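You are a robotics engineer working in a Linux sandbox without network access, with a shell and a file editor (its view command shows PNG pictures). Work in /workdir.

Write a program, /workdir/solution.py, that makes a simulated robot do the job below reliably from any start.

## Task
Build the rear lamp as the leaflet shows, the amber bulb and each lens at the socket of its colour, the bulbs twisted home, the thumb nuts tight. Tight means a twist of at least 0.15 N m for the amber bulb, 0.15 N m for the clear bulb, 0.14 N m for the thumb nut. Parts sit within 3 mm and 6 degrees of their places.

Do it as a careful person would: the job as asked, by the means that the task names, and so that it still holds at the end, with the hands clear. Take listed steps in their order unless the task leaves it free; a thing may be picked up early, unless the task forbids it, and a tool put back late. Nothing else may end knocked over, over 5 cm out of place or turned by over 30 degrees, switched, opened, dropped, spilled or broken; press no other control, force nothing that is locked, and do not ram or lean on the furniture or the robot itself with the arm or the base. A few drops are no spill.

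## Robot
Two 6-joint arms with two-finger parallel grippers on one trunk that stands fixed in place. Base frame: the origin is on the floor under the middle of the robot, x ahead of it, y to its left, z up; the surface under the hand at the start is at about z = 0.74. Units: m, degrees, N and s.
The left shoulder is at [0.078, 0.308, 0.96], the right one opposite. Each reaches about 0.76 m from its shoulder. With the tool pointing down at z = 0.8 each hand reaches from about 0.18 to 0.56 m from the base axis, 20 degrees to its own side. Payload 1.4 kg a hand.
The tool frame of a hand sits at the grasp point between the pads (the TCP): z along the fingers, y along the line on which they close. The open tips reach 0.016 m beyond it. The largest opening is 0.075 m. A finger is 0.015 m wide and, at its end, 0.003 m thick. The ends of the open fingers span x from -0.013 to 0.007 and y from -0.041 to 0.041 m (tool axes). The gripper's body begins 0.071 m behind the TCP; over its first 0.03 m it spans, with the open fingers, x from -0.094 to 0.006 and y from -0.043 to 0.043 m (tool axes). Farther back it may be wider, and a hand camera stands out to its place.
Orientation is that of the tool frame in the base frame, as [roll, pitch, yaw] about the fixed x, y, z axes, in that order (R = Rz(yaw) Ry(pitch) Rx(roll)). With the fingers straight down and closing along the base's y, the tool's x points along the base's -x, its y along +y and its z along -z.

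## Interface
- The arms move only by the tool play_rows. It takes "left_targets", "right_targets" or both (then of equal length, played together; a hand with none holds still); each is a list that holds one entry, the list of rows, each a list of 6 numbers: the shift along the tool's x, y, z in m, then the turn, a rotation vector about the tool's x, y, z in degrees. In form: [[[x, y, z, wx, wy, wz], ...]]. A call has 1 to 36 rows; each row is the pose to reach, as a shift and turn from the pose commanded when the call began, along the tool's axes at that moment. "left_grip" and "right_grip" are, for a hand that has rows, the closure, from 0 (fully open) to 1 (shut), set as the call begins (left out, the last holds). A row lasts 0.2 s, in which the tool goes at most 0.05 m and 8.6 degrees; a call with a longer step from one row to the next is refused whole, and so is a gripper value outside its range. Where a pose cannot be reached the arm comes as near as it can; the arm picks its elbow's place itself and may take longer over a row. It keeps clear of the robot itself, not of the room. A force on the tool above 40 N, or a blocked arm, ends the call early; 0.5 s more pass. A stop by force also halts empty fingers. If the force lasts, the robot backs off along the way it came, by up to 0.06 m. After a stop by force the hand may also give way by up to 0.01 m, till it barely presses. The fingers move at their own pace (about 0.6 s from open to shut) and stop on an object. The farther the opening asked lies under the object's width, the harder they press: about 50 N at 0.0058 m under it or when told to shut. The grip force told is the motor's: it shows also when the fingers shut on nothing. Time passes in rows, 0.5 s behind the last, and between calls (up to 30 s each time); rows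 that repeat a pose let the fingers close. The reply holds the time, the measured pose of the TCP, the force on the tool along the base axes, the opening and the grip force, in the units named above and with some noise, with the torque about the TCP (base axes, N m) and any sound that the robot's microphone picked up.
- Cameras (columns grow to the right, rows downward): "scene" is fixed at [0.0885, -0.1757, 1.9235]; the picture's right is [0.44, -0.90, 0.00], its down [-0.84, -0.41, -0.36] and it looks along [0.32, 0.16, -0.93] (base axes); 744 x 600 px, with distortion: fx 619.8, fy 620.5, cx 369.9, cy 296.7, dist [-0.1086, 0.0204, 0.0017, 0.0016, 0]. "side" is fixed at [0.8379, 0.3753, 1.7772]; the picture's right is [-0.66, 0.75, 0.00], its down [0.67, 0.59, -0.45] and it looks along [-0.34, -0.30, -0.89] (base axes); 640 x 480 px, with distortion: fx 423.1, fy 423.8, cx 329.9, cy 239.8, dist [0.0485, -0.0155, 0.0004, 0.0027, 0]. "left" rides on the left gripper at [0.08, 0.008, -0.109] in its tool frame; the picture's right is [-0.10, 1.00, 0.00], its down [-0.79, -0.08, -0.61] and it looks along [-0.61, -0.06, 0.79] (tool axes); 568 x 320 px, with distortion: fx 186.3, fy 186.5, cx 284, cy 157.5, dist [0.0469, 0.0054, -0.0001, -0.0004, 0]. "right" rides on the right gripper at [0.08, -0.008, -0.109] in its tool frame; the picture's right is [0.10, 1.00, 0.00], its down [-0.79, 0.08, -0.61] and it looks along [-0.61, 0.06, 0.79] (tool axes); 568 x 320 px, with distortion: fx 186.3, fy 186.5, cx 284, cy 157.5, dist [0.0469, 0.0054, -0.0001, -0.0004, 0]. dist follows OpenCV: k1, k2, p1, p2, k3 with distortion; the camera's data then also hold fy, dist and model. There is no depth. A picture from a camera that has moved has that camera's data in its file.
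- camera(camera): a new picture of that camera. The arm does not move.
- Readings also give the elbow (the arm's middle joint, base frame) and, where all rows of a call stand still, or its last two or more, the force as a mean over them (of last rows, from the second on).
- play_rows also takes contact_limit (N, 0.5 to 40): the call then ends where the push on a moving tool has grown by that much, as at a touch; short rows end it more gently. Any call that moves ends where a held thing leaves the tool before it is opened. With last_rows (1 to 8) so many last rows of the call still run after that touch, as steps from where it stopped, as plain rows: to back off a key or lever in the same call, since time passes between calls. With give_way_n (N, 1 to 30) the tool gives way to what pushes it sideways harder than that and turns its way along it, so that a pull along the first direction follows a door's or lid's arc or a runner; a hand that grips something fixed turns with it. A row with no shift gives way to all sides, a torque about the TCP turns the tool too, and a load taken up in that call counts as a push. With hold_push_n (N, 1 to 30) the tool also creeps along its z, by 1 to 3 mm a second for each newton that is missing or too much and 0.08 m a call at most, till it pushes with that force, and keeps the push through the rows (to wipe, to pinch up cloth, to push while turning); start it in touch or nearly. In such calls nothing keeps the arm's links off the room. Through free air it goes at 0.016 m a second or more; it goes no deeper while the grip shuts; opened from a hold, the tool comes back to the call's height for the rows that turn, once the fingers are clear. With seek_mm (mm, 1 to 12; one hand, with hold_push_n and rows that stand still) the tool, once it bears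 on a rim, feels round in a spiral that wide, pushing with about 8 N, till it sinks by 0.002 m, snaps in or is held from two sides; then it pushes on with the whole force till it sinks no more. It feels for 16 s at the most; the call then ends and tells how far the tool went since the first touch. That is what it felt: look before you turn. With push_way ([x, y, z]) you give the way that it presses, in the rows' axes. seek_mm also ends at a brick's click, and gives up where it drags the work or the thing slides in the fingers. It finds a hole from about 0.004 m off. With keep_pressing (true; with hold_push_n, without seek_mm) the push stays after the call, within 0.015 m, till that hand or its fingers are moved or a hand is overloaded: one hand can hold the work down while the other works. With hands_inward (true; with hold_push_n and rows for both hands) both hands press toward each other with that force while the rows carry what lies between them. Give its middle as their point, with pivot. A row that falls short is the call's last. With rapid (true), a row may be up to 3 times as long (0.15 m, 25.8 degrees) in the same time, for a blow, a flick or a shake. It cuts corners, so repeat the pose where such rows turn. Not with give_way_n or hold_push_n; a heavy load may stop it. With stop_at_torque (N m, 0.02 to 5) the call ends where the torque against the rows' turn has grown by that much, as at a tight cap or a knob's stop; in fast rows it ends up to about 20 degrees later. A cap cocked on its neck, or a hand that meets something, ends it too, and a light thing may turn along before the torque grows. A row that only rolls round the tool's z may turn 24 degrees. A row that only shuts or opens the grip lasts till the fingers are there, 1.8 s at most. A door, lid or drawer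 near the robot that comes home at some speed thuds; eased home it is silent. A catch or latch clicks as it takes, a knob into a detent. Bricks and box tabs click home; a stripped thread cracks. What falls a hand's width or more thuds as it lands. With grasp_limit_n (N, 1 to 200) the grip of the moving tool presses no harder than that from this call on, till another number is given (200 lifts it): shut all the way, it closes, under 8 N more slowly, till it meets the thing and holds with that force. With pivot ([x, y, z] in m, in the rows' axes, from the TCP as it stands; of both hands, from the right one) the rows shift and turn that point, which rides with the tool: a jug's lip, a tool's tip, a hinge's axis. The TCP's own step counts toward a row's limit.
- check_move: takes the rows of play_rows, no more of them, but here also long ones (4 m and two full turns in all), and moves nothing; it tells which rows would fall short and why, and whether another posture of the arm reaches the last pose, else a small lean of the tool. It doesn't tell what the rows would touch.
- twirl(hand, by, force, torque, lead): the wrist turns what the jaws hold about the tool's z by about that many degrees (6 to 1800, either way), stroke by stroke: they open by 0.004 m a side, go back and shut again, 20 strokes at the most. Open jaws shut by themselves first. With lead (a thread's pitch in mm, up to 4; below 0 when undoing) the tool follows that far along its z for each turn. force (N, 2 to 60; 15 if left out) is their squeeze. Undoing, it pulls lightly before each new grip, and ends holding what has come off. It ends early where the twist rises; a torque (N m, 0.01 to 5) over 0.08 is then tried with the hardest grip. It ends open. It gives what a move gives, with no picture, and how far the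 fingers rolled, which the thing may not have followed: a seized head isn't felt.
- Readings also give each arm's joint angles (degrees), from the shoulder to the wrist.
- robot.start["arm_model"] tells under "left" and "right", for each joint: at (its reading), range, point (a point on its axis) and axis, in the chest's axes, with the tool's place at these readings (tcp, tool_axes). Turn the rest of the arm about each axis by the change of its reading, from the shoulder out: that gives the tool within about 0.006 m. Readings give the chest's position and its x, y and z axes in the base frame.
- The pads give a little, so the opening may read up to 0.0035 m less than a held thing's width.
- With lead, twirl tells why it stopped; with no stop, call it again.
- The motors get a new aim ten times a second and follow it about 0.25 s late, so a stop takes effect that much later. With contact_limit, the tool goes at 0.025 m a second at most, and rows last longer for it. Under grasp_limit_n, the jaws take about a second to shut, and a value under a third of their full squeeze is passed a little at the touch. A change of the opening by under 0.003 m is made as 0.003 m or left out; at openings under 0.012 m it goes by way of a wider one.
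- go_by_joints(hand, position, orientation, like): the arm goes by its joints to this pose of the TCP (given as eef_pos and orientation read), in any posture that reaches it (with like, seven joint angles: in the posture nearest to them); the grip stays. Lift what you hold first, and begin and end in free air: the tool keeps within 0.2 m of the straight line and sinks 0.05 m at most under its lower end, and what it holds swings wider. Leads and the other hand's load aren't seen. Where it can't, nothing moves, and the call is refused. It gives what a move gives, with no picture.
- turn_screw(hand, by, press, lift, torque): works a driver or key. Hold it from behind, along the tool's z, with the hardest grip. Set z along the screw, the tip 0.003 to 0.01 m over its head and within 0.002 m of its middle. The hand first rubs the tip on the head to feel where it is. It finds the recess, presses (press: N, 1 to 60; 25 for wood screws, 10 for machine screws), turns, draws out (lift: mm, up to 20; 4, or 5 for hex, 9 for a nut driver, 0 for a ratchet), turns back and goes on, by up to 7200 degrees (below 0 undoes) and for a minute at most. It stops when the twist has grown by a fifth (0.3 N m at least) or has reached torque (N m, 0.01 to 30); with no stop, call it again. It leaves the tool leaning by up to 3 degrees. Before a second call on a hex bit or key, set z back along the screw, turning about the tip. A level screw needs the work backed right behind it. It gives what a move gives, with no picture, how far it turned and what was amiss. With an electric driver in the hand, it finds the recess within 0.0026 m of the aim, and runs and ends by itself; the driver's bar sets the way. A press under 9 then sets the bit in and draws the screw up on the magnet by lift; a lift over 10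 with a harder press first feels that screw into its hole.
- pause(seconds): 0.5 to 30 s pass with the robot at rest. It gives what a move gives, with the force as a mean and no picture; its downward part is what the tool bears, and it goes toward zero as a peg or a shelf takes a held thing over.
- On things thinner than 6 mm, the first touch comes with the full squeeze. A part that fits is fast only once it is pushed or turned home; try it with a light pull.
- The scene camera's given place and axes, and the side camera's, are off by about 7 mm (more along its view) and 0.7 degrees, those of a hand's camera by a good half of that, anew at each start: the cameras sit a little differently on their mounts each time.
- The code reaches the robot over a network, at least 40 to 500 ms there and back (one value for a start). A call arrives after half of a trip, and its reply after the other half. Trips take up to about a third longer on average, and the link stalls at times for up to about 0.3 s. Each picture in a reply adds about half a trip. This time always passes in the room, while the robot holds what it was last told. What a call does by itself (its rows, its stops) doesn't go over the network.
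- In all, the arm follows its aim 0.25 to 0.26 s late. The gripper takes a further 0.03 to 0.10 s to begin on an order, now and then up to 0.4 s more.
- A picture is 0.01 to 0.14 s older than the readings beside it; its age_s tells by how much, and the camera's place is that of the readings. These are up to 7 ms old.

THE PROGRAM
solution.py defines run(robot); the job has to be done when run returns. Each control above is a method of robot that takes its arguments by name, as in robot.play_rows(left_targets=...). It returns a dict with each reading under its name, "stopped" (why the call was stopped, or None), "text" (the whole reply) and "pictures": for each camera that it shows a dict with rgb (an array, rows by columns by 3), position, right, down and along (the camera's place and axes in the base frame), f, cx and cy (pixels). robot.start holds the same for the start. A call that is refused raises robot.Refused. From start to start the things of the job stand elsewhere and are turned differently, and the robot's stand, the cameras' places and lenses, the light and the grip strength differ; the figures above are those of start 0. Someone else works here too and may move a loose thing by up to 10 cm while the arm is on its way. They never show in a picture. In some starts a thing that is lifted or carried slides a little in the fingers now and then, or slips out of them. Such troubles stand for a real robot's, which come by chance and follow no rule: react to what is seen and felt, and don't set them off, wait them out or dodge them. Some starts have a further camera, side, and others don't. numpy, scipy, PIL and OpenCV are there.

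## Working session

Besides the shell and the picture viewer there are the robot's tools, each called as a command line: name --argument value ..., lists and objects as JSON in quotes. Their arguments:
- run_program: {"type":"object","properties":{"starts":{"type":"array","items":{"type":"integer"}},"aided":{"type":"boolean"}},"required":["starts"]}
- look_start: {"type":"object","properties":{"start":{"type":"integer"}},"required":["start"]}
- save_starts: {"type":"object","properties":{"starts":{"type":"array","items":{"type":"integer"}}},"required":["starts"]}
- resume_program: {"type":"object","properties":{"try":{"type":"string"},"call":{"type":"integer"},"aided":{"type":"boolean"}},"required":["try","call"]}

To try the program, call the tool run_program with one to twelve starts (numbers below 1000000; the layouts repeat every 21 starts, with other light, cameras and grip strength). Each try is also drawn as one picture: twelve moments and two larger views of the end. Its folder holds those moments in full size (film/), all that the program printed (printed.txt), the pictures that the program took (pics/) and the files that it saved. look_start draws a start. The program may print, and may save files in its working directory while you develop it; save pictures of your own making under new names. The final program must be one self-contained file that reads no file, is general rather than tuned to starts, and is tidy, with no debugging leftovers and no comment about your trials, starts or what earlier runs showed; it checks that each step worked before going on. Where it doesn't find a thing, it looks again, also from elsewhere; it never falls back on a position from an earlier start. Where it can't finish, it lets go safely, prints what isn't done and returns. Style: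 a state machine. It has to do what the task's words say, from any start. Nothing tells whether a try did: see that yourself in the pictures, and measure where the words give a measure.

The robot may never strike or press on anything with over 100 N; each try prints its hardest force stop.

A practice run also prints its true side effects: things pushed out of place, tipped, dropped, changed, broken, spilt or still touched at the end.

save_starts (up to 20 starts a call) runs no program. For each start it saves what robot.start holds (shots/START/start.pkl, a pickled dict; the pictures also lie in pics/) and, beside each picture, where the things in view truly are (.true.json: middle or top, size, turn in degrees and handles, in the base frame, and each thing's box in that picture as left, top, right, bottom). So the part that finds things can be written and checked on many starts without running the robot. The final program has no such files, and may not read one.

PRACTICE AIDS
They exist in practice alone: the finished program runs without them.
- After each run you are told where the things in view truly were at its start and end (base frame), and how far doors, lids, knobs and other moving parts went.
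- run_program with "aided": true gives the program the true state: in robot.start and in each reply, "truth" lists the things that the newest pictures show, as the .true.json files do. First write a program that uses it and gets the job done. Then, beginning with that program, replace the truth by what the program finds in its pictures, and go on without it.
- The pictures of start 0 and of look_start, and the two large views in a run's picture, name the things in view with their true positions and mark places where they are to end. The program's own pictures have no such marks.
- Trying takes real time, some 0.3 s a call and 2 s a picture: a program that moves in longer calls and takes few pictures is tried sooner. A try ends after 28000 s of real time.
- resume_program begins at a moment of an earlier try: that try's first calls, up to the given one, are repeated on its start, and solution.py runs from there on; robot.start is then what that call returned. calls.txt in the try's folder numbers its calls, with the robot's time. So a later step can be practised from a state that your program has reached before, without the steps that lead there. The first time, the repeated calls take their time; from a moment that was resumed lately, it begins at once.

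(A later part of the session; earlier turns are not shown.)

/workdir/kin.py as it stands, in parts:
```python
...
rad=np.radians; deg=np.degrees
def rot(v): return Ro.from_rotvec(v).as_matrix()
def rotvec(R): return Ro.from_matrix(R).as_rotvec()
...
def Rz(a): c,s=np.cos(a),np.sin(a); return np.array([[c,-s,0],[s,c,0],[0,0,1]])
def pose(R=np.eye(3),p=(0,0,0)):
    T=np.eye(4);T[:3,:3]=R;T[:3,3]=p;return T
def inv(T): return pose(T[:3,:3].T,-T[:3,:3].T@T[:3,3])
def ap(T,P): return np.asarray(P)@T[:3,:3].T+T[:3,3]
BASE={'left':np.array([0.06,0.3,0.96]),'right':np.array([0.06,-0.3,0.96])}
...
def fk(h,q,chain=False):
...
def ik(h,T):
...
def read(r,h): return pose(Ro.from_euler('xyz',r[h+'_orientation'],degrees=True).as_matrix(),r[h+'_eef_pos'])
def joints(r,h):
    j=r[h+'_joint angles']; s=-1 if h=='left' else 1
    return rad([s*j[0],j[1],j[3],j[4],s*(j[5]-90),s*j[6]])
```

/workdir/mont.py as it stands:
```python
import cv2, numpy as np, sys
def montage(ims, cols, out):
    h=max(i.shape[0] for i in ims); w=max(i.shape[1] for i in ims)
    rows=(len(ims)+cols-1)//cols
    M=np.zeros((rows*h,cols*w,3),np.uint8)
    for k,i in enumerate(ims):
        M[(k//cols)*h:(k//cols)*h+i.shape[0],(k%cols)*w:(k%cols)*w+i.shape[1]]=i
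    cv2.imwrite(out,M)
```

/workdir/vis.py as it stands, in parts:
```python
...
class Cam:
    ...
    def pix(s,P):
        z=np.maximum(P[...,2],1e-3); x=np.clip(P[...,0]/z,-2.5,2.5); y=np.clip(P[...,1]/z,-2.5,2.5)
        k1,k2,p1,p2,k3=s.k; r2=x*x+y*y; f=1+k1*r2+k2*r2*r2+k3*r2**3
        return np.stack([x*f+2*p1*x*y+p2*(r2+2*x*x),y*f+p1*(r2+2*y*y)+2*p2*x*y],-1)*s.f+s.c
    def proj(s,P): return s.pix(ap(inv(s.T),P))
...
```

View /workdir/v/m1.png

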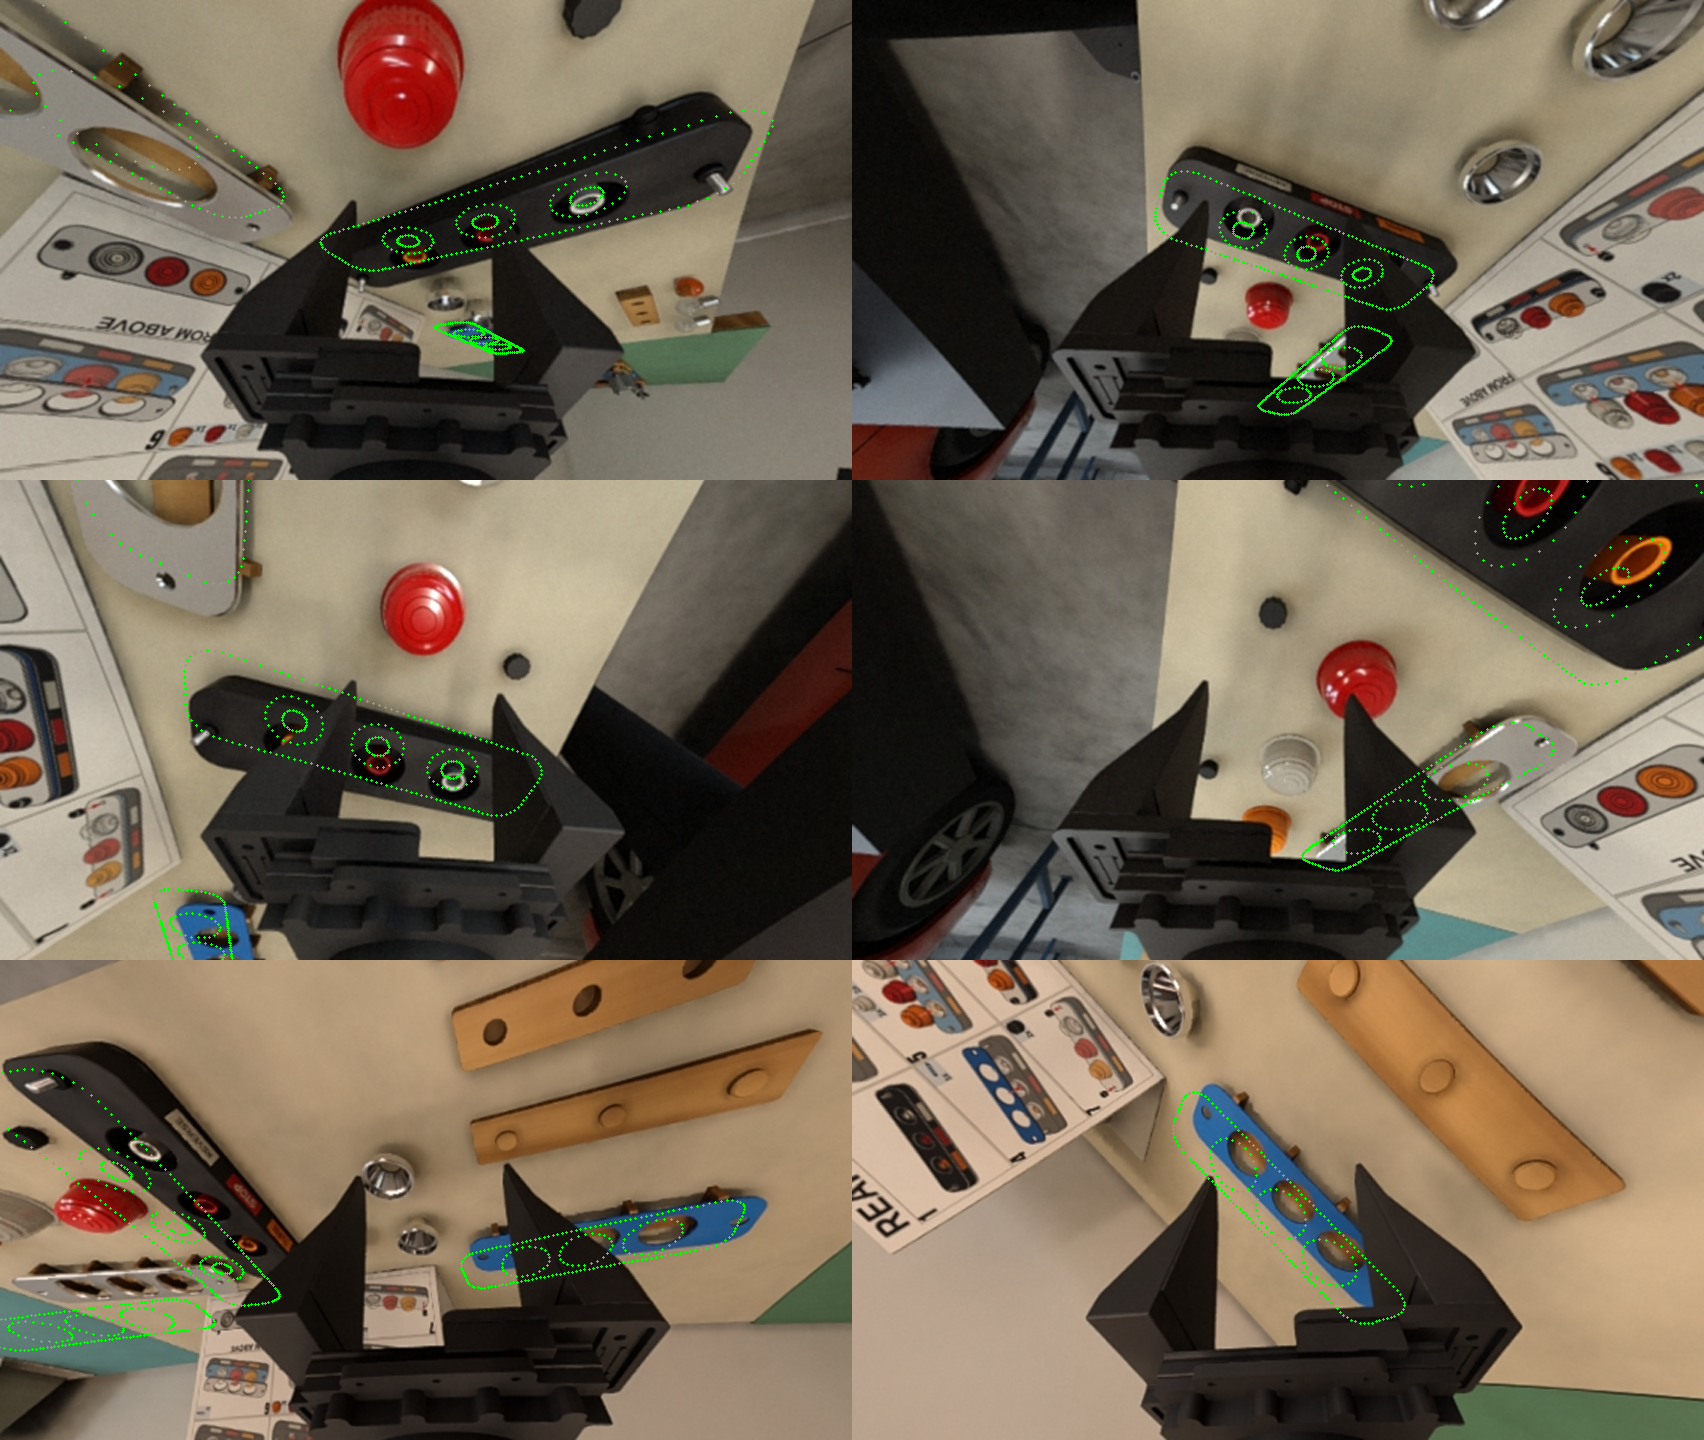

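```bash
cd /workdir; cat > t2.py <<'E'
from vis import *; import pickle,sys
from scipy.optimize import least_squares
from scipy.ndimage import map_coordinates
def outline(L,W,r):
    P=[];N=[]
    for k,(sx,sy) in enumerate([(1,1),(-1,1),(-1,-1),(1,-1)]):
        a=(k+np.linspace(0,1,8))*np.pi/2; n=np.c_[np.cos(a),np.sin(a)]
        p=np.array([sx*(L/2-r),sy*(W/2-r)])+r*n; P.append(p);N.append(n)
        m=40 if k%2==0 else 6
        e=p[-1]*([-1,1] if k%2==0 else [1,-1])
        P.append(p[-1]+(e-p[-1])*np.arange(1,m)[:,None]/m);N.append(np.tile(n[-1],(m-1,1)))
    return np.vstack(P),np.vstack(N)
def circ(x,r,n=20,s=1):
    a=np.arange(n)*2*np.pi/n; N=np.c_[np.cos(a),np.sin(a)]; return N*r+[x,0],N*s
def wall(PN,z0,z1,eye):
    P,N=PN; face=((eye[:2]-P)*N).sum(1)>0
    return np.c_[P,np.where(face,z0,z1)],np.c_[N,0*N[:,0]]
D0=dict(hL=.306,hW=.08,hr=.025,hz=.026,pitch=.072,ro=.0105,ri=.008,rz=.026,sL=.306,sW=.08,sr=.025,sh=.026,ss=.007,sx=.135,bL=.306,bW=.08,br=.025,bh=.03,kr=.004,kz=.016,fr=.006,fz=.008)
def model(name,D,eye):
    cat=lambda L:(np.vstack([l[0] for l in L]),np.vstack([l[1] for l in L]))
    xs=[-D['pitch'],0,D['pitch']]
    if name=='housing': return wall(outline(D['hL'],D['hW'],D['hr']),0.0,D['hz'],eye)
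    if name=='rings': return cat([wall(circ(x,D['ro'],14),D['rz'],D['rz'],eye) for x in xs]+[wall(circ(x,D['ri'],14,-1),D['rz'],D['rz'],eye) for x in xs])
    if name=='seal': return cat([wall(outline(D['sL'],D['sW'],D['sr']),.017,.019,eye)]+[wall(circ(x,D['sh'],24,-1),.017,.019,eye) for x in xs]+[wall(circ(x,D['ss'],10,-1),.017,.019,eye) for x in(-D['sx'],D['sx'])])
    if name=='bezel': return cat([wall(outline(D['bL'],D['bW'],D['br']),.0215,.0215,eye)]+[wall(circ(x,D['bh'],24,-1),.0215,.0215,eye) for x in xs])
    if name=='bblock': return wall(outline(.17,.04,D['kr']),D['kz'],D['kz'],eye)
    if name=='rblock': return wall(outline(.236,.05,D['fr']),D['fz'],D['fz'],eye)
OBJ=dict(housing=[.462,-.117,173],seal=[.65,.306,-89],bezel=[.584,-.371,-100],bblock=[.383,.276,-90],rblock=[.478,.306,-90])
def opose(o): return pose(Rz(rad(o[2])),[o[0],o[1],.74])
def chan(c,name):
    l=c.lab
    if name=='housing': return -l[...,0]
    if name=='rings': return c.rgb.max(2)/2.55
    if name in('seal','bezel'): return -l[...,2]*(1 if name=='seal' else 3)
    return (l[...,2]+l[...,1])*2
def load(run):
    st,L=pickle.load(open(run+'/log.pkl','rb')); out={}
    for h in BASE:
        C=[]
        for l in L:
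            if l[0]==h:
                c=Cam(l[2]['pictures'][h]); c.qc=l[1]; c.r=l[3]; c.h_=h; C.append(c)
        M=np.mean([inv(read(c.r,h))@c.T0 for c in C],0); U,_,V=np.linalg.svd(M[:3,:3]); M[:3,:3]=U@V
        A=np.percentile([c.rgb.mean(2) for c in C],75,axis=0); m=cv2.dilate((A<75).astype(np.uint8),np.ones((9,9)))
        for c in C:
            c.M=M; c.q=ik(h,c.T0@inv(M)); c.mask=m
            if c.q is None: c.q=joints(c.r,h)
        out[h]=C
    return out
def se3(x): return pose(rot(x[3:]),x[:3])
def corr(c,name,D,O,rng,blur=0):
    T=opose(O['housing' if name=='rings' else name]); eye=ap(inv(T),c.T[:3,3])
    P,N=model(name,D,eye); W=ap(T,P); Pc=ap(inv(c.T),W)
    u=c.proj(W); t=c.proj(ap(T,P+1e-4*np.cross([0,0,1],N)))-u; o=c.proj(ap(T,P+1e-4*N))-u
    n=np.c_[t[:,1],-t[:,0]]; n/=np.linalg.norm(n,axis=1)[:,None]+1e-12; n*=np.sign((n*o).sum(1))[:,None]
    ok=(Pc[:,2]>0.03)&(u[:,0]>4)&(u[:,0]<c.w-5)&(u[:,1]>4)&(u[:,1]<c.h-5)&(np.linalg.norm(Pc,axis=1)<(0.3 if name=='rings' else 0.5))
    i=np.nonzero(ok)[0]; i=i[c.mask[u[i,1].astype(int),u[i,0].astype(int)]==0]
    if name=='rings': rng=min(rng,1.5)
    s=np.arange(-rng-0.5,rng+0.51,0.25); X=u[i,None]+s[None,:,None]*n[i,None]
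    v=map_coordinates(chan(c,name),[X[...,1],X[...,0]],order=1,mode='nearest')
    g=v[:,:-4]-v[:,4:]; s=s[2:-2]
    k=(g*np.exp(-.5*(s/rng)**2)).argmax(1) if len(i) else np.zeros(0,int)
    gm=g[np.arange(len(i)),k]
    w=np.clip(g-0.5*gm[:,None],0,None)*(abs(s[None]-s[k][:,None])<=1.5); d=(w*s).sum(1)/(w.sum(1)+1e-9)
    good=(gm>4)&(k>0)&(k<len(s)-1)
    return dict(name=name,eye=eye,i=i[good],u=(u[i]+d[:,None]*n[i])[good],n=n[i][good],W=W[i][good])
def fitcam(c,D,O,T0,rngs,sig=(.01,.05)):
    x=np.zeros(6); c.T=T0.copy()
    for rng in rngs:
        K=[corr(c,nm,D,O,rng) for nm in list(O)+(['rings'] if rng<4 else [])]
        W,u,n=[np.vstack([k[a] for k in K]) for a in('W','u','n')]
        f=lambda x:np.r_[((c.pix(ap(inv(T0@se3(x)),W))-u)*n).sum(1),x[:3]/sig[0],x[3:]/sig[1]]
        r=least_squares(f,x,loss='cauchy',f_scale=max(0.4,rng/4),max_nfev=10); x=r.x; c.T=T0@se3(x)
    c.K=K; e=r.fun[:-6]; c.nin=(abs(e)<0.7).sum(); c.ntot=len(e); c.cov=np.linalg.inv(r.jac.T@r.jac)*0.5**2
    return c.nin
def gfit(C,feat,n):
    def f(x):
        out=[]
        for c in C:
            T=fk(c.h_,c.q+x[:6]+feat(c,x[12:]))@c.M@se3(x[6:12]); E=inv(T)@c.T
            out.append(np.linalg.cholesky(np.linalg.inv(c.cov+np.diag([.0005]*3+[.002]*3)**2)).T@np.r_[E[:3,3],rotvec(E[:3,:3])])
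        return np.r_[np.concatenate(out),x[6:9]/.004,x[9:12]/.007,x[:6]/.1,x[12:]/1]
    return least_squares(f,np.zeros(12+n),loss='cauchy',f_scale=2,x_scale=0.01)
if __name__=='__main__':
  np.set_printoptions(precision=2,suppress=True,linewidth=200)
  rg=np.random.default_rng(0); res={}
  for run in('0','21','42'):
    S=load('runs/005_start'+run)
    for h,C in S.items():
        for c in C[:16]:
            best=(-1,)
            for k in range(8):
                fitcam(c,D0,OBJ,fk(h,c.q+rg.normal(0,1,6)*rad([.5,.5,.5,3,3,3]))@c.M,[16,10,6,3,2],(.005,.05))
                if c.nin>best[0]: best=(c.nin,c.T,c.cov)
            c.nin,c.T,c.cov=best
        r=gfit([c for c in C[:16] if c.nin>100],lambda c,x:0,0); x=r.x
        for it in range(2):
            for c in C: fitcam(c,D0,OBJ,fk(h,c.q+x[:6])@c.M@se3(x[6:12]),[8,5,3,2,2],(.004,.02))
            r=gfit([c for c in C if c.nin>100],lambda c,x:0,0); x=r.x
        print(run,h,deg(x[:6]),x[6:9]*1e3,deg(x[9:12]),np.median(abs(r.fun)),np.median([c.nin/c.ntot for c in C if c.ntot]),flush=True)
        res[run,h]=[c.T for c in C]
  pickle.dump(res,open('t2.pkl','wb'))
E
time python3 t2.py
```

```text
0 left [ 0.58 -4.22  7.52 -8.83  2.41  0.07] [-2.6   2.08 -9.08] [ 0.07 -0.09 -0.  ] 2.2441124028824184 0.8575487012987013
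0 right [-1.47  1.34 -0.99  1.76 -0.62  1.49] [-0.7   2.71 -2.06] [0.34 0.07 0.08] 2.772792199640489 0.7281476348028257
21 left [ 0.59 -4.27  6.89 -8.23  2.37  0.18] [-1.65  4.37 -5.  ] [0.08 0.18 0.19] 1.824064555502261 0.8323012243274721
21 right [-1.3   1.06 -0.76  1.62 -0.72  1.93] [-4.83  5.93  3.76] [0.21 0.01 0.12] 2.4755020160764944 0.7072368421052632
42 left [ 0.55 -3.9   6.86 -8.49  2.39  0.24] [-0.17  0.83  2.91] [-0.18 -0.    0.01] 2.110978586518718 0.826936316695353
42 right [-1.41  1.23 -1.13  2.04 -0.6   2.11] [-0.52  4.37  0.16] [0.22 0.19 0.17] 2.438878616410661 0.7543701151357257
real	1m51.582s
user	1m50.465s
sys	0m1.345s
```

```bash
cd /workdir; cat > t3.py <<'E'
from t2 import *
from scipy.sparse import lil_matrix
np.set_printoptions(precision=2,suppress=True,linewidth=200)
res=pickle.load(open('t2.pkl','rb')); C=[]
for run in('0','21'):
    for h,Cs in load('runs/005_start'+run).items():
        for c,T in zip(Cs,res[run,h]): c.T=T; c.run=run; C.append(c)
D=dict(D0);O={k:list(v) for k,v in OBJ.items()}
keys=[k for k in D if k not in('hL','sL','kr','fr')]
for it in range(5):
    for c in C: fitcam(c,D,O,c.T.copy(),[3,2] if it<2 else [2])
    G=[c for c in C if c.nin>110 and c.nin>0.6*c.ntot]
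    def unpack(x):
        d=dict(D); d.update({k:D[k]+v for k,v in zip(keys,x)}); o={k:np.array(O[k])+x[len(keys)+3*i:][:3]*[1,1,57.3] for i,k in enumerate(O)}
        return d,o
    ng=len(keys)+3*len(O)
    def rc(c,d,o,T):
        out=[]
        for k in c.K:
            P,_=model(k['name'],d,k['eye']); W=ap(opose(o['housing' if k['name']=='rings' else k['name']]),P[k['i']])
            out.append(((c.pix(ap(inv(T),W))-k['u'])*k['n']).sum(1))
        return np.concatenate(out)
    H=np.zeros((ng,ng));b=np.zeros(ng); d,o=unpack(np.zeros(ng)); pert=[unpack(np.eye(ng)[j]*1e-5) for j in range(ng)]
    for c in G[::2]:
        e=rc(c,d,o,c.T); w=np.sqrt(1/(1+(e/0.4)**2))
        J=np.array([rc(c,*p,c.T)-e for p in pert]).T/1e-5*w[:,None]
        Jc=np.array([rc(c,d,o,c.T@se3(np.eye(6)[j]*1e-5))-e for j in range(6)]).T/1e-5*w[:,None]
        Q,_=np.linalg.qr(Jc); J-=Q@(Q.T@J); H+=J.T@J;b+=J.T@(e*w)
    off=np.r_[np.zeros(len(keys)),np.concatenate([(np.array(O[k])-OBJ[k])/[1,1,57.3] for k in O])]
    pr=np.r_[np.full(len(keys),1/.02**2),np.tile([1/.0002**2,1/.0002**2,1/.003**2],len(O))]
    x=-np.linalg.solve(H+np.diag(pr),b+pr*off)*1.3; D,O=unpack(x)
    print(len(G),np.median([c.nin/c.ntot for c in G]),{k:round(float(v)*1e3,1) for k,v in D.items()},flush=True)
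print(O)
pickle.dump((D,O),open('t3.pkl','wb'))
E
time python3 t3.py
```

```text
199 0.7828054298642534 {'hL': 306.0, 'hW': 79.8, 'hr': 24.6, 'hz': 27.4, 'pitch': 73.2, 'ro': 10.9, 'ri': 7.7, 'rz': 26.5, 'sL': 306.0, 'sW': 80.0, 'sr': 25.2, 'sh': 26.8, 'ss': 6.8, 'sx': 137.2, 'bL': 304.2, 'bW': 80.1, 'br': 25.3, 'bh': 30.0, 'kr': 4.0, 'kz': 16.0, 'fr': 6.0, 'fz': 7.6}
215 0.8921161825726142 {'hL': 306.0, 'hW': 79.5, 'hr': 24.3, 'hz': 28.0, 'pitch': 73.6, 'ro': 11.0, 'ri': 7.5, 'rz': 26.8, 'sL': 306.0, 'sW': 80.1, 'sr': 25.1, 'sh': 27.1, 'ss': 6.8, 'sx': 137.8, 'bL': 303.4, 'bW': 79.8, 'br': 24.8, 'bh': 29.9, 'kr': 4.0, 'kz': 16.0, 'fr': 6.0, 'fz': 7.6}
218 0.9180821656658087 {'hL': 306.0, 'hW': 79.5, 'hr': 24.4, 'hz': 28.0, 'pitch': 73.7, 'ro': 11.1, 'ri': 7.4, 'rz': 26.8, 'sL': 306.0, 'sW': 80.1, 'sr': 25.1, 'sh': 27.1, 'ss': 6.8, 'sx': 138.0, 'bL': 303.0, 'bW': 79.7, 'br': 24.9, 'bh': 29.9, 'kr': 4.0, 'kz': 16.1, 'fr': 6.0, 'fz': 7.6}
217 0.9184782608695652 {'hL': 306.0, 'hW': 79.4, 'hr': 24.4, 'hz': 28.1, 'pitch': 73.8, 'ro': 11.1, 'ri': 7.4, 'rz': 26.8, 'sL': 306.0, 'sW': 80.1, 'sr': 25.0, 'sh': 27.2, 'ss': 6.9, 'sx': 138.1, 'bL': 302.7, 'bW': 79.6, 'br': 24.8, 'bh': 29.8, 'kr': 4.0, 'kz': 15.9, 'fr': 6.0, 'fz': 7.5}
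217 0.9164733178654292 {'hL': 306.0, 'hW': 79.5, 'hr': 24.4, 'hz': 28.0, 'pitch': 73.8, 'ro': 11.2, 'ri': 7.4, 'rz': 26.8, 'sL': 306.0, 'sW': 80.1, 'sr': 25.1, 'sh': 27.2, 'ss': 6.9, 'sx': 138.1, 'bL': 302.6, 'bW': 79.5, 'br': 24.9, 'bh': 29.8, 'kr': 4.0, 'kz': 16.1, 'fr': 6.0, 'fz': 7.6}
{'housing': array([  0.46,  -0.11, 173.32]), 'seal': array([  0.65,   0.31, -88.97]), 'bezel': array([   0.58,   -0.37, -100.51]), 'bblock': array([  0.38,   0.28, -90.11]), 'rblock': array([  0.48,   0.31, -90.08])}
real	0m53.854s
user	0m53.614s
sys	0m0.705s
```

```bash
cd /workdir; cat > t4.py <<'E'
from t2 import *
np.set_printoptions(precision=2,suppress=True,linewidth=200)
res=pickle.load(open('t2.pkl','rb')); D,O=pickle.load(open('t3.pkl','rb')); print({k:np.round(v*[1e3,1e3,1],1).tolist() for k,v in O.items()})
out={}
class S: pass
for run in('0','21','42'):
    for h,Cs in load('runs/005_start'+run).items():
        L=[]
        for c,T in zip(Cs,res[run,h]):
            fitcam(c,D,O,T.copy(),[5,3,2,2],(.02,.1))
            L.append(dict(T=c.T,cov=c.cov,nin=c.nin,ntot=c.ntot,q=c.q,qc=c.qc,M=c.M,h_=h))
        out[run,h]=L
pickle.dump(out,open('t4.pkl','wb'))
E
python3 t4.py; cat > t5.py <<'E'
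from t2 import *
from types import SimpleNamespace as NS
np.set_printoptions(precision=2,suppress=True,linewidth=200)
out=pickle.load(open('t4.pkl','rb'))
def grav(h,q):
    T,P,A=fk(h,q,True)
    m=[(1.0,(P[1]+P[2])/2,2),(1.0,(P[2]+P[3])/2,3),(0.4,P[3]*.3+P[4]*.7,4),(0.4,P[4],5),(0.7,ap(T,[-0.035,0,-0.08]),6)]
    return np.array([sum(np.cross(p-P[j],[0,0,-9.81*k])@A[j] for k,p,l in m if l>j) for j in range(6)])
if __name__=='__main__':
 for key,L in out.items():
    C=[NS(**l) for l in L]
    for a,c in zip([C[0]]+C,C): c.g=grav(c.h_,c.q); c.s=np.sign(c.qc-a.qc)
    C=[c for c in C if c.nin>120 and c.nin>0.75*c.ntot]
    print(key,len(C))
    for nm,feat,n in[('off',lambda c,x:0,0),('grav',lambda c,x:x*c.g,6),('dir',lambda c,x:x*c.s,6),('lin',lambda c,x:x*c.q,6),('sin',lambda c,x:x[:6]*np.sin(c.q)+x[6:]*np.cos(c.q),12),('all',lambda c,x:x[:6]*c.g+x[6:12]*c.s+x[12:]*c.q,18)]:
        r=gfit(C,feat,n); print('  ',nm,round(np.median(abs(r.fun)),2),deg(r.x[:6]),r.x[6:9]*1e3,deg(r.x[12:]))
E
python3 t5.py
```

```text
{'housing': [462.6, -114.5, 173.3], 'seal': [649.7, 305.4, -89.0], 'bezel': [584.0, -372.3, -100.5], 'bblock': [383.1, 275.8, -90.1], 'rblock': [477.6, 305.6, -90.1]}
('0', 'left') 54
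   off 2.19 [ 0.51 -4.62  7.45 -8.44  2.35  0.04] [-3.14 -0.14 -6.03] []
   grav 2.14 [ 0.49 -5.19  4.49 -8.38  2.35  0.02] [-2.66 -0.43 -4.88] [ 0.    0.03  0.65 -0.31  0.84  2.51]
   dir 1.99 [ 0.45 -5.31  7.42 -7.73  2.38 -0.04] [-3.42 -3.84 -1.31] [-0.07 -0.31 -0.38 -0.04 -0.09 -0.12]
   lin 2.3 [ 0.47 -3.85 12.24 -7.94  2.3  -0.14] [-2.76  0.99 -6.75] [ 0.69 -1.88 -2.53 -1.28 -0.53 -0.13]
   sin 2.22 [-0.42 -1.26  6.44 -7.52  2.27 -0.03] [-2.38  0.23 -5.72] [ 0.55 -3.6   1.91 -2.   -0.63 -0.13  0.91 -2.32  2.95  0.21  0.02 -0.19]
   all 1.72 [ 0.58 -2.91  9.98 -3.83  2.31 -0.2 ] [-2.54 -0.15 -4.91] [-0.   -0.24  0.72 -3.18  2.62  1.18 -0.15 -0.08  0.02  0.09 -0.02 -0.13  1.24 -0.36 -3.37 -4.82  1.15 -0.11]
('0', 'right') 57
   off 1.98 [-1.53  1.29 -1.33  2.15 -1.09  1.52] [-0.93  0.88 -2.99] []
   grav 1.76 [-1.58  2.69 -3.08  2.35 -1.11  1.44] [-0.3   0.03 -3.24] [-0.   -0.13  0.26  0.36  0.12  3.1 ]
   dir 1.64 [-1.52  1.62 -1.59  2.12 -1.13  1.54] [-0.8   1.37 -4.45] [-0.08 -0.26 -0.18 -0.29 -0.04 -0.09]
   lin 1.65 [-1.34  2.57 -0.47  2.29 -1.1   1.59] [-0.51  2.21 -5.23] [-0.69 -1.48 -0.61 -0.56  0.07 -0.1 ]
   sin 1.6 [ 0.37  2.26 -1.65  0.57 -1.11  1.55] [-0.62  2.01 -5.29] [-1.05 -1.52  0.08  0.63  0.1  -0.12 -1.72  0.4   0.53  1.45  0.03  0.1 ]
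   all 1.35 [-1.34  4.42 -2.56  2.28 -1.08  1.63] [-0.51  2.06 -5.01] [ 0.   -0.36  0.39 -0.26 -4.54 -4.37 -0.09 -0.14 -0.15 -0.23 -0.04 -0.04 -0.6   1.07 -0.49 -0.4  -2.38 -0.07]
('21', 'left') 53
   off 2.05 [ 0.51 -4.44  7.36 -8.62  2.31  0.21] [-1.55  4.74 -4.28] []
   grav 1.97 [ 0.46 -5.08  4.95 -8.49  2.3   0.14] [-1.04  4.24 -3.24] [-0.    0.05  0.52 -0.28  0.64  3.66]
   dir 2.02 [ 0.42 -5.02  7.   -7.66  2.33  0.08] [-2.12  0.58  0.18] [-0.03 -0.27 -0.34 -0.03 -0.08 -0.13]
   lin 2.57 [ 0.54 -4.1  11.71 -6.85  2.24 -0.07] [-2.65  3.53 -3.28] [ 1.15 -1.2  -2.71 -1.84 -0.44 -0.15]
   sin 2.09 [ 0.73 -2.07  4.99 -6.33  2.85  0.17] [-0.85  3.41 -2.13] [ 0.71 -2.25  2.67 -2.27 -0.41 -0.2  -0.15 -1.99  1.81 -0.63 -0.61 -0.08]
   all 1.59 [ 0.59 -2.68  9.98 -3.13  2.24 -0.05] [-1.12  3.47 -1.77] [-0.   -0.28  0.69 -3.5   0.6   3.58 -0.18 -0.1  -0.02  0.12 -0.03 -0.17  1.33  0.   -3.44 -5.26  0.28 -0.07]
('21', 'right') 54
   off 1.89 [-1.53  1.45 -1.32  1.92 -1.2   1.74] [-4.58  5.22 -0.04] []
   grav 1.69 [-1.55  2.98 -3.43  2.1  -1.18  1.69] [-4.22  4.56  0.08] [ 0.   -0.15  0.36  0.14 -0.08  3.42]
   dir 1.54 [-1.49  1.65 -1.53  1.97 -1.21  1.79] [-4.65  5.3  -0.61] [-0.09 -0.29 -0.21 -0.27 -0.01 -0.07]
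   lin 1.64 [-1.3   2.71 -0.21  1.98 -1.18  1.83] [-4.42  6.59 -1.74] [-0.71 -1.6  -0.69 -0.53  0.13 -0.1 ]
   sin 1.55 [ 0.52  2.38 -1.47  0.2  -1.28  1.8 ] [-4.57  6.46 -1.85] [-1.12 -1.64  0.05  0.74  0.17 -0.12 -1.82  0.44  0.61  1.45  0.15  0.1 ]
   all 1.32 [-1.3   4.59 -1.84  2.04 -1.16  1.87] [-4.53  6.94 -2.16] [-0.   -0.35  0.31 -0.45 -2.99 -3.31 -0.08 -0.16 -0.17 -0.22 -0.02 -0.06 -0.59  0.81 -0.6  -0.51 -1.38 -0.05]
('42', 'left') 50
   off 2.03 [ 0.47 -4.18  7.26 -8.72  2.31  0.23] [0.15 0.43 3.96] []
   grav 2.08 [ 0.42 -4.76  5.06 -8.57  2.3   0.18] [0.95 0.52 4.46] [-0.    0.06  0.43 -0.15  1.    1.98]
   dir 1.85 [ 0.43 -4.59  7.24 -8.29  2.34  0.18] [ 0.41 -2.02  7.4 ] [-0.02 -0.3  -0.36 -0.02 -0.07 -0.11]
   lin 2.37 [ 0.45 -3.35 11.59 -7.32  2.22 -0.03] [-1.04 -0.11  4.16] [ 0.85 -1.73 -2.71 -1.59 -0.64 -0.12]
   sin 2.16 [-0.15 -1.01  5.74 -8.28  1.16  0.19] [ 0.76 -0.83  5.51] [ 0.8  -2.9   2.05 -1.18 -0.84 -0.15  0.62 -2.61  2.36  0.79  1.09 -0.24]
   all 1.81 [ 0.55 -3.07 10.06 -3.49  2.26 -0.03] [ 0.67 -0.92  5.95] [-0.   -0.18  0.61 -3.34  3.63  1.62 -0.14 -0.06  0.06  0.08 -0.02 -0.14  1.35 -0.38 -3.35 -5.08  1.64 -0.1 ]
('42', 'right') 51
   off 1.83 [-1.56  1.33 -1.41  2.17 -1.08  2.02] [-0.02  3.75 -1.8 ] []
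   grav 1.52 [-1.54  2.7  -2.77  2.34 -1.08  2.01] [ 0.36  2.73 -1.86] [ 0.   -0.13  0.19  0.41 -0.21  2.88]
   dir 1.47 [-1.58  1.23 -1.67  2.52 -1.07  2.02] [-0.01  2.14 -0.63] [-0.09 -0.2  -0.15 -0.29 -0.02 -0.11]
   lin 1.47 [-1.38  2.4  -1.17  2.43 -1.06  2.07] [ 0.15  3.8  -3.08] [-0.62 -1.25 -0.33 -0.37  0.08 -0.12]
   sin 1.48 [ 0.98  2.46 -1.6   0.96 -1.11  2.05] [ 0.11  4.39 -3.39] [-1.16 -1.62  0.01  0.44  0.02 -0.1  -2.28  0.1   0.46  1.14  0.07  0.15]
   all 1.23 [-1.44  4.58 -3.7   2.32 -1.04  2.08] [ 0.35  2.65 -1.88] [-0.   -0.46  0.42  0.11 -6.38 -3.01 -0.1  -0.12 -0.13 -0.2  -0.02 -0.05 -0.41  2.11 -0.08  0.05 -3.45 -0.07]
```

```bash
cd /workdir; sed -i 's/^D=dict(D0);O=.*/D,O=pickle.load(open("t3.pkl","rb")); OBJ["housing"]=[.4628,-.110,173]; O["housing"]=np.array([.4628,-.112,173.3])/; s/np.tile(\[1\/.0002\*\*2,1\/.0002\*\*2,1\/.003\*\*2\],len(O))/np.tile([1\/.001**2,1\/.001**2,1\/.01**2],len(O))/' t3.py; sed -i "s/print(O)/print({k:np.round(v*[1e3,1e3,1],1).tolist() for k,v in O.items()})/" t3.py; python3 t3.py | tail -2; python3 t4.py; cat > t6.py <<'E'
from t5 import *
def plot(x,y,t,w=280,h=200,yr=1.5):
    im=np.full((h,w,3),255,np.uint8); x=np.array(x);y=np.array(y)-np.median(y)
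    cv2.line(im,(0,h//2),(w,h//2),(200,200,200)); cv2.rectangle(im,(0,0),(w-1,h-1),(0,0,0))
    for a,b in zip(x,y): cv2.circle(im,(int(10+(a-x.min())/(np.ptp(x)+1e-9)*(w-20)),int(h/2-b/yr*h/2)),2,(200,0,0),-1)
    cv2.putText(im,f'{t} {x.min():.1f}..{x.max():.1f}',(3,12),0,0.4,(0,0,0)); return im
from mont import *
ims=[]
for h in BASE:
    X=[]
    for run in('0','21','42'):
        C=[NS(**l) for l in out[run,h]]
        for a,c in zip([C[0]]+C,C): c.g=grav(c.h_,c.q); c.s=np.sign(c.qc-a.qc)
        C=[c for c in C if c.nin>120 and c.nin>0.75*c.ntot]
        r=gfit(C,lambda c,x:x[:6]*c.g+x[6:12]*c.s,12); x=r.x
        print(run,h,np.median(abs(r.fun)),deg(x[:6]),x[6:9]*1e3,deg(x[12:]))
        E=[inv(fk(h,c.q+x[:6]+x[12:18]*c.g+x[18:]*c.s))@c.T@inv(c.M@se3(x[6:12])) for c in C]
        print('   tcp err',np.std([e[:3,3] for e in E],0)*1e3,deg(np.std([rotvec(e[:3,:3]) for e in E],0)), 'sig',np.median([np.sqrt(np.diag(c.cov))*[1e3,1e3,1e3,57,57,57] for c in C],0))
        for c in C:
            q=ik(h,c.T@inv(c.M@se3(x[6:12])))
            if q is not None: d=deg(q-c.q); d[3]+=d[1]+d[2]; d[2]+=d[1]; X.append((d,deg(c.q),c.g,deg(c.qc-c.q)))
    X=np.array(X)
    for k,nm in((1,'q'),(2,'g'),(3,'cmd-q')):
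        for j in range(6): ims.append(plot(X[:,k,j],X[:,0,j],f'{h} j{j} {nm}'))
montage(ims,6,'v/m1.png')
E
python3 t6.py
```

```text
221 0.9319727891156463 {'hL': 306.0, 'hW': 79.5, 'hr': 24.4, 'hz': 27.7, 'pitch': 74.0, 'ro': 11.1, 'ri': 7.4, 'rz': 26.3, 'sL': 306.0, 'sW': 80.1, 'sr': 25.5, 'sh': 27.2, 'ss': 6.9, 'sx': 138.1, 'bL': 305.6, 'bW': 80.2, 'br': 24.4, 'bh': 30.2, 'kr': 4.0, 'kz': 15.3, 'fr': 6.0, 'fz': 7.2}
{'housing': [463.4, -110.3, 172.8], 'seal': [649.5, 306.1, -89.0], 'bezel': [584.0, -371.4, -100.7], 'bblock': [383.3, 276.3, -90.0], 'rblock': [477.7, 306.2, -90.1]}
{'housing': [463.4, -110.3, 172.8], 'seal': [649.5, 306.1, -89.0], 'bezel': [584.0, -371.4, -100.7], 'bblock': [383.3, 276.3, -90.0], 'rblock': [477.7, 306.2, -90.1]}
0 left 1.5551366770600583 [ 0.4  -5.42  4.14 -8.48  2.18 -0.07] [-3.   -2.57 -1.4 ] [-0.    0.    0.82 -0.36  0.72  1.68 -0.05 -0.25 -0.24 -0.02 -0.03 -0.12]
   tcp err [5.15 6.2  4.08] [0.61 0.44 0.17] sig [0.39 0.42 0.23 0.07 0.06 0.04]
21 left 1.6908963364476608 [ 0.41 -5.38  4.74 -8.64  2.09  0.1 ] [-1.5   2.41 -0.5 ] [ 0.    0.03  0.65 -0.16  0.52  0.49 -0.02 -0.2  -0.2  -0.01 -0.04 -0.13]
   tcp err [5.29 6.6  3.64] [0.28 0.28 0.19] sig [0.4  0.44 0.21 0.08 0.07 0.04]
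42 left 1.6751149743854818 [ 0.37 -5.02  4.59 -8.66  2.12  0.13] [ 0.1  -2.26  8.72] [ 0.    0.01  0.66 -0.25  0.64  0.11 -0.01 -0.23 -0.22 -0.02 -0.03 -0.12]
   tcp err [5.29 6.32 4.45] [0.77 0.4  0.2 ] sig [0.36 0.41 0.21 0.08 0.07 0.04]
0 right 1.1156157651360556 [-1.02  2.58 -2.38  2.4  -0.7   2.52] [ 0.63 -0.27 -4.21] [ 0.   -0.09  0.07  0.34 -0.71  2.96 -0.16 -0.06 -0.01 -0.11 -0.06 -0.08]
   tcp err [2.03 1.96 1.  ] [0.4  0.28 0.23] sig [0.54 0.64 0.28 0.12 0.09 0.06]
21 right 1.0553764420887477 [-1.    2.83 -2.18  2.22 -0.73  2.76] [-3.47  4.04 -0.92] [-0.   -0.11  0.03  0.3  -1.03  3.1  -0.17 -0.04 -0.   -0.09 -0.07 -0.09]
   tcp err [2.1  1.73 1.05] [0.42 0.28 0.22] sig [0.54 0.71 0.28 0.13 0.09 0.07]
42 right 1.111229312243688 [-0.92  2.57 -2.59  2.4  -0.63  3.13] [ 1.08  2.99 -2.84] [ 0.   -0.09  0.11  0.37 -0.7   3.87 -0.16 -0.06  0.   -0.08 -0.07 -0.11]
   tcp err [1.92 1.93 1.12] [0.3  0.27 0.25] sig [0.54 0.68 0.28 0.13 0.09 0.06]
```

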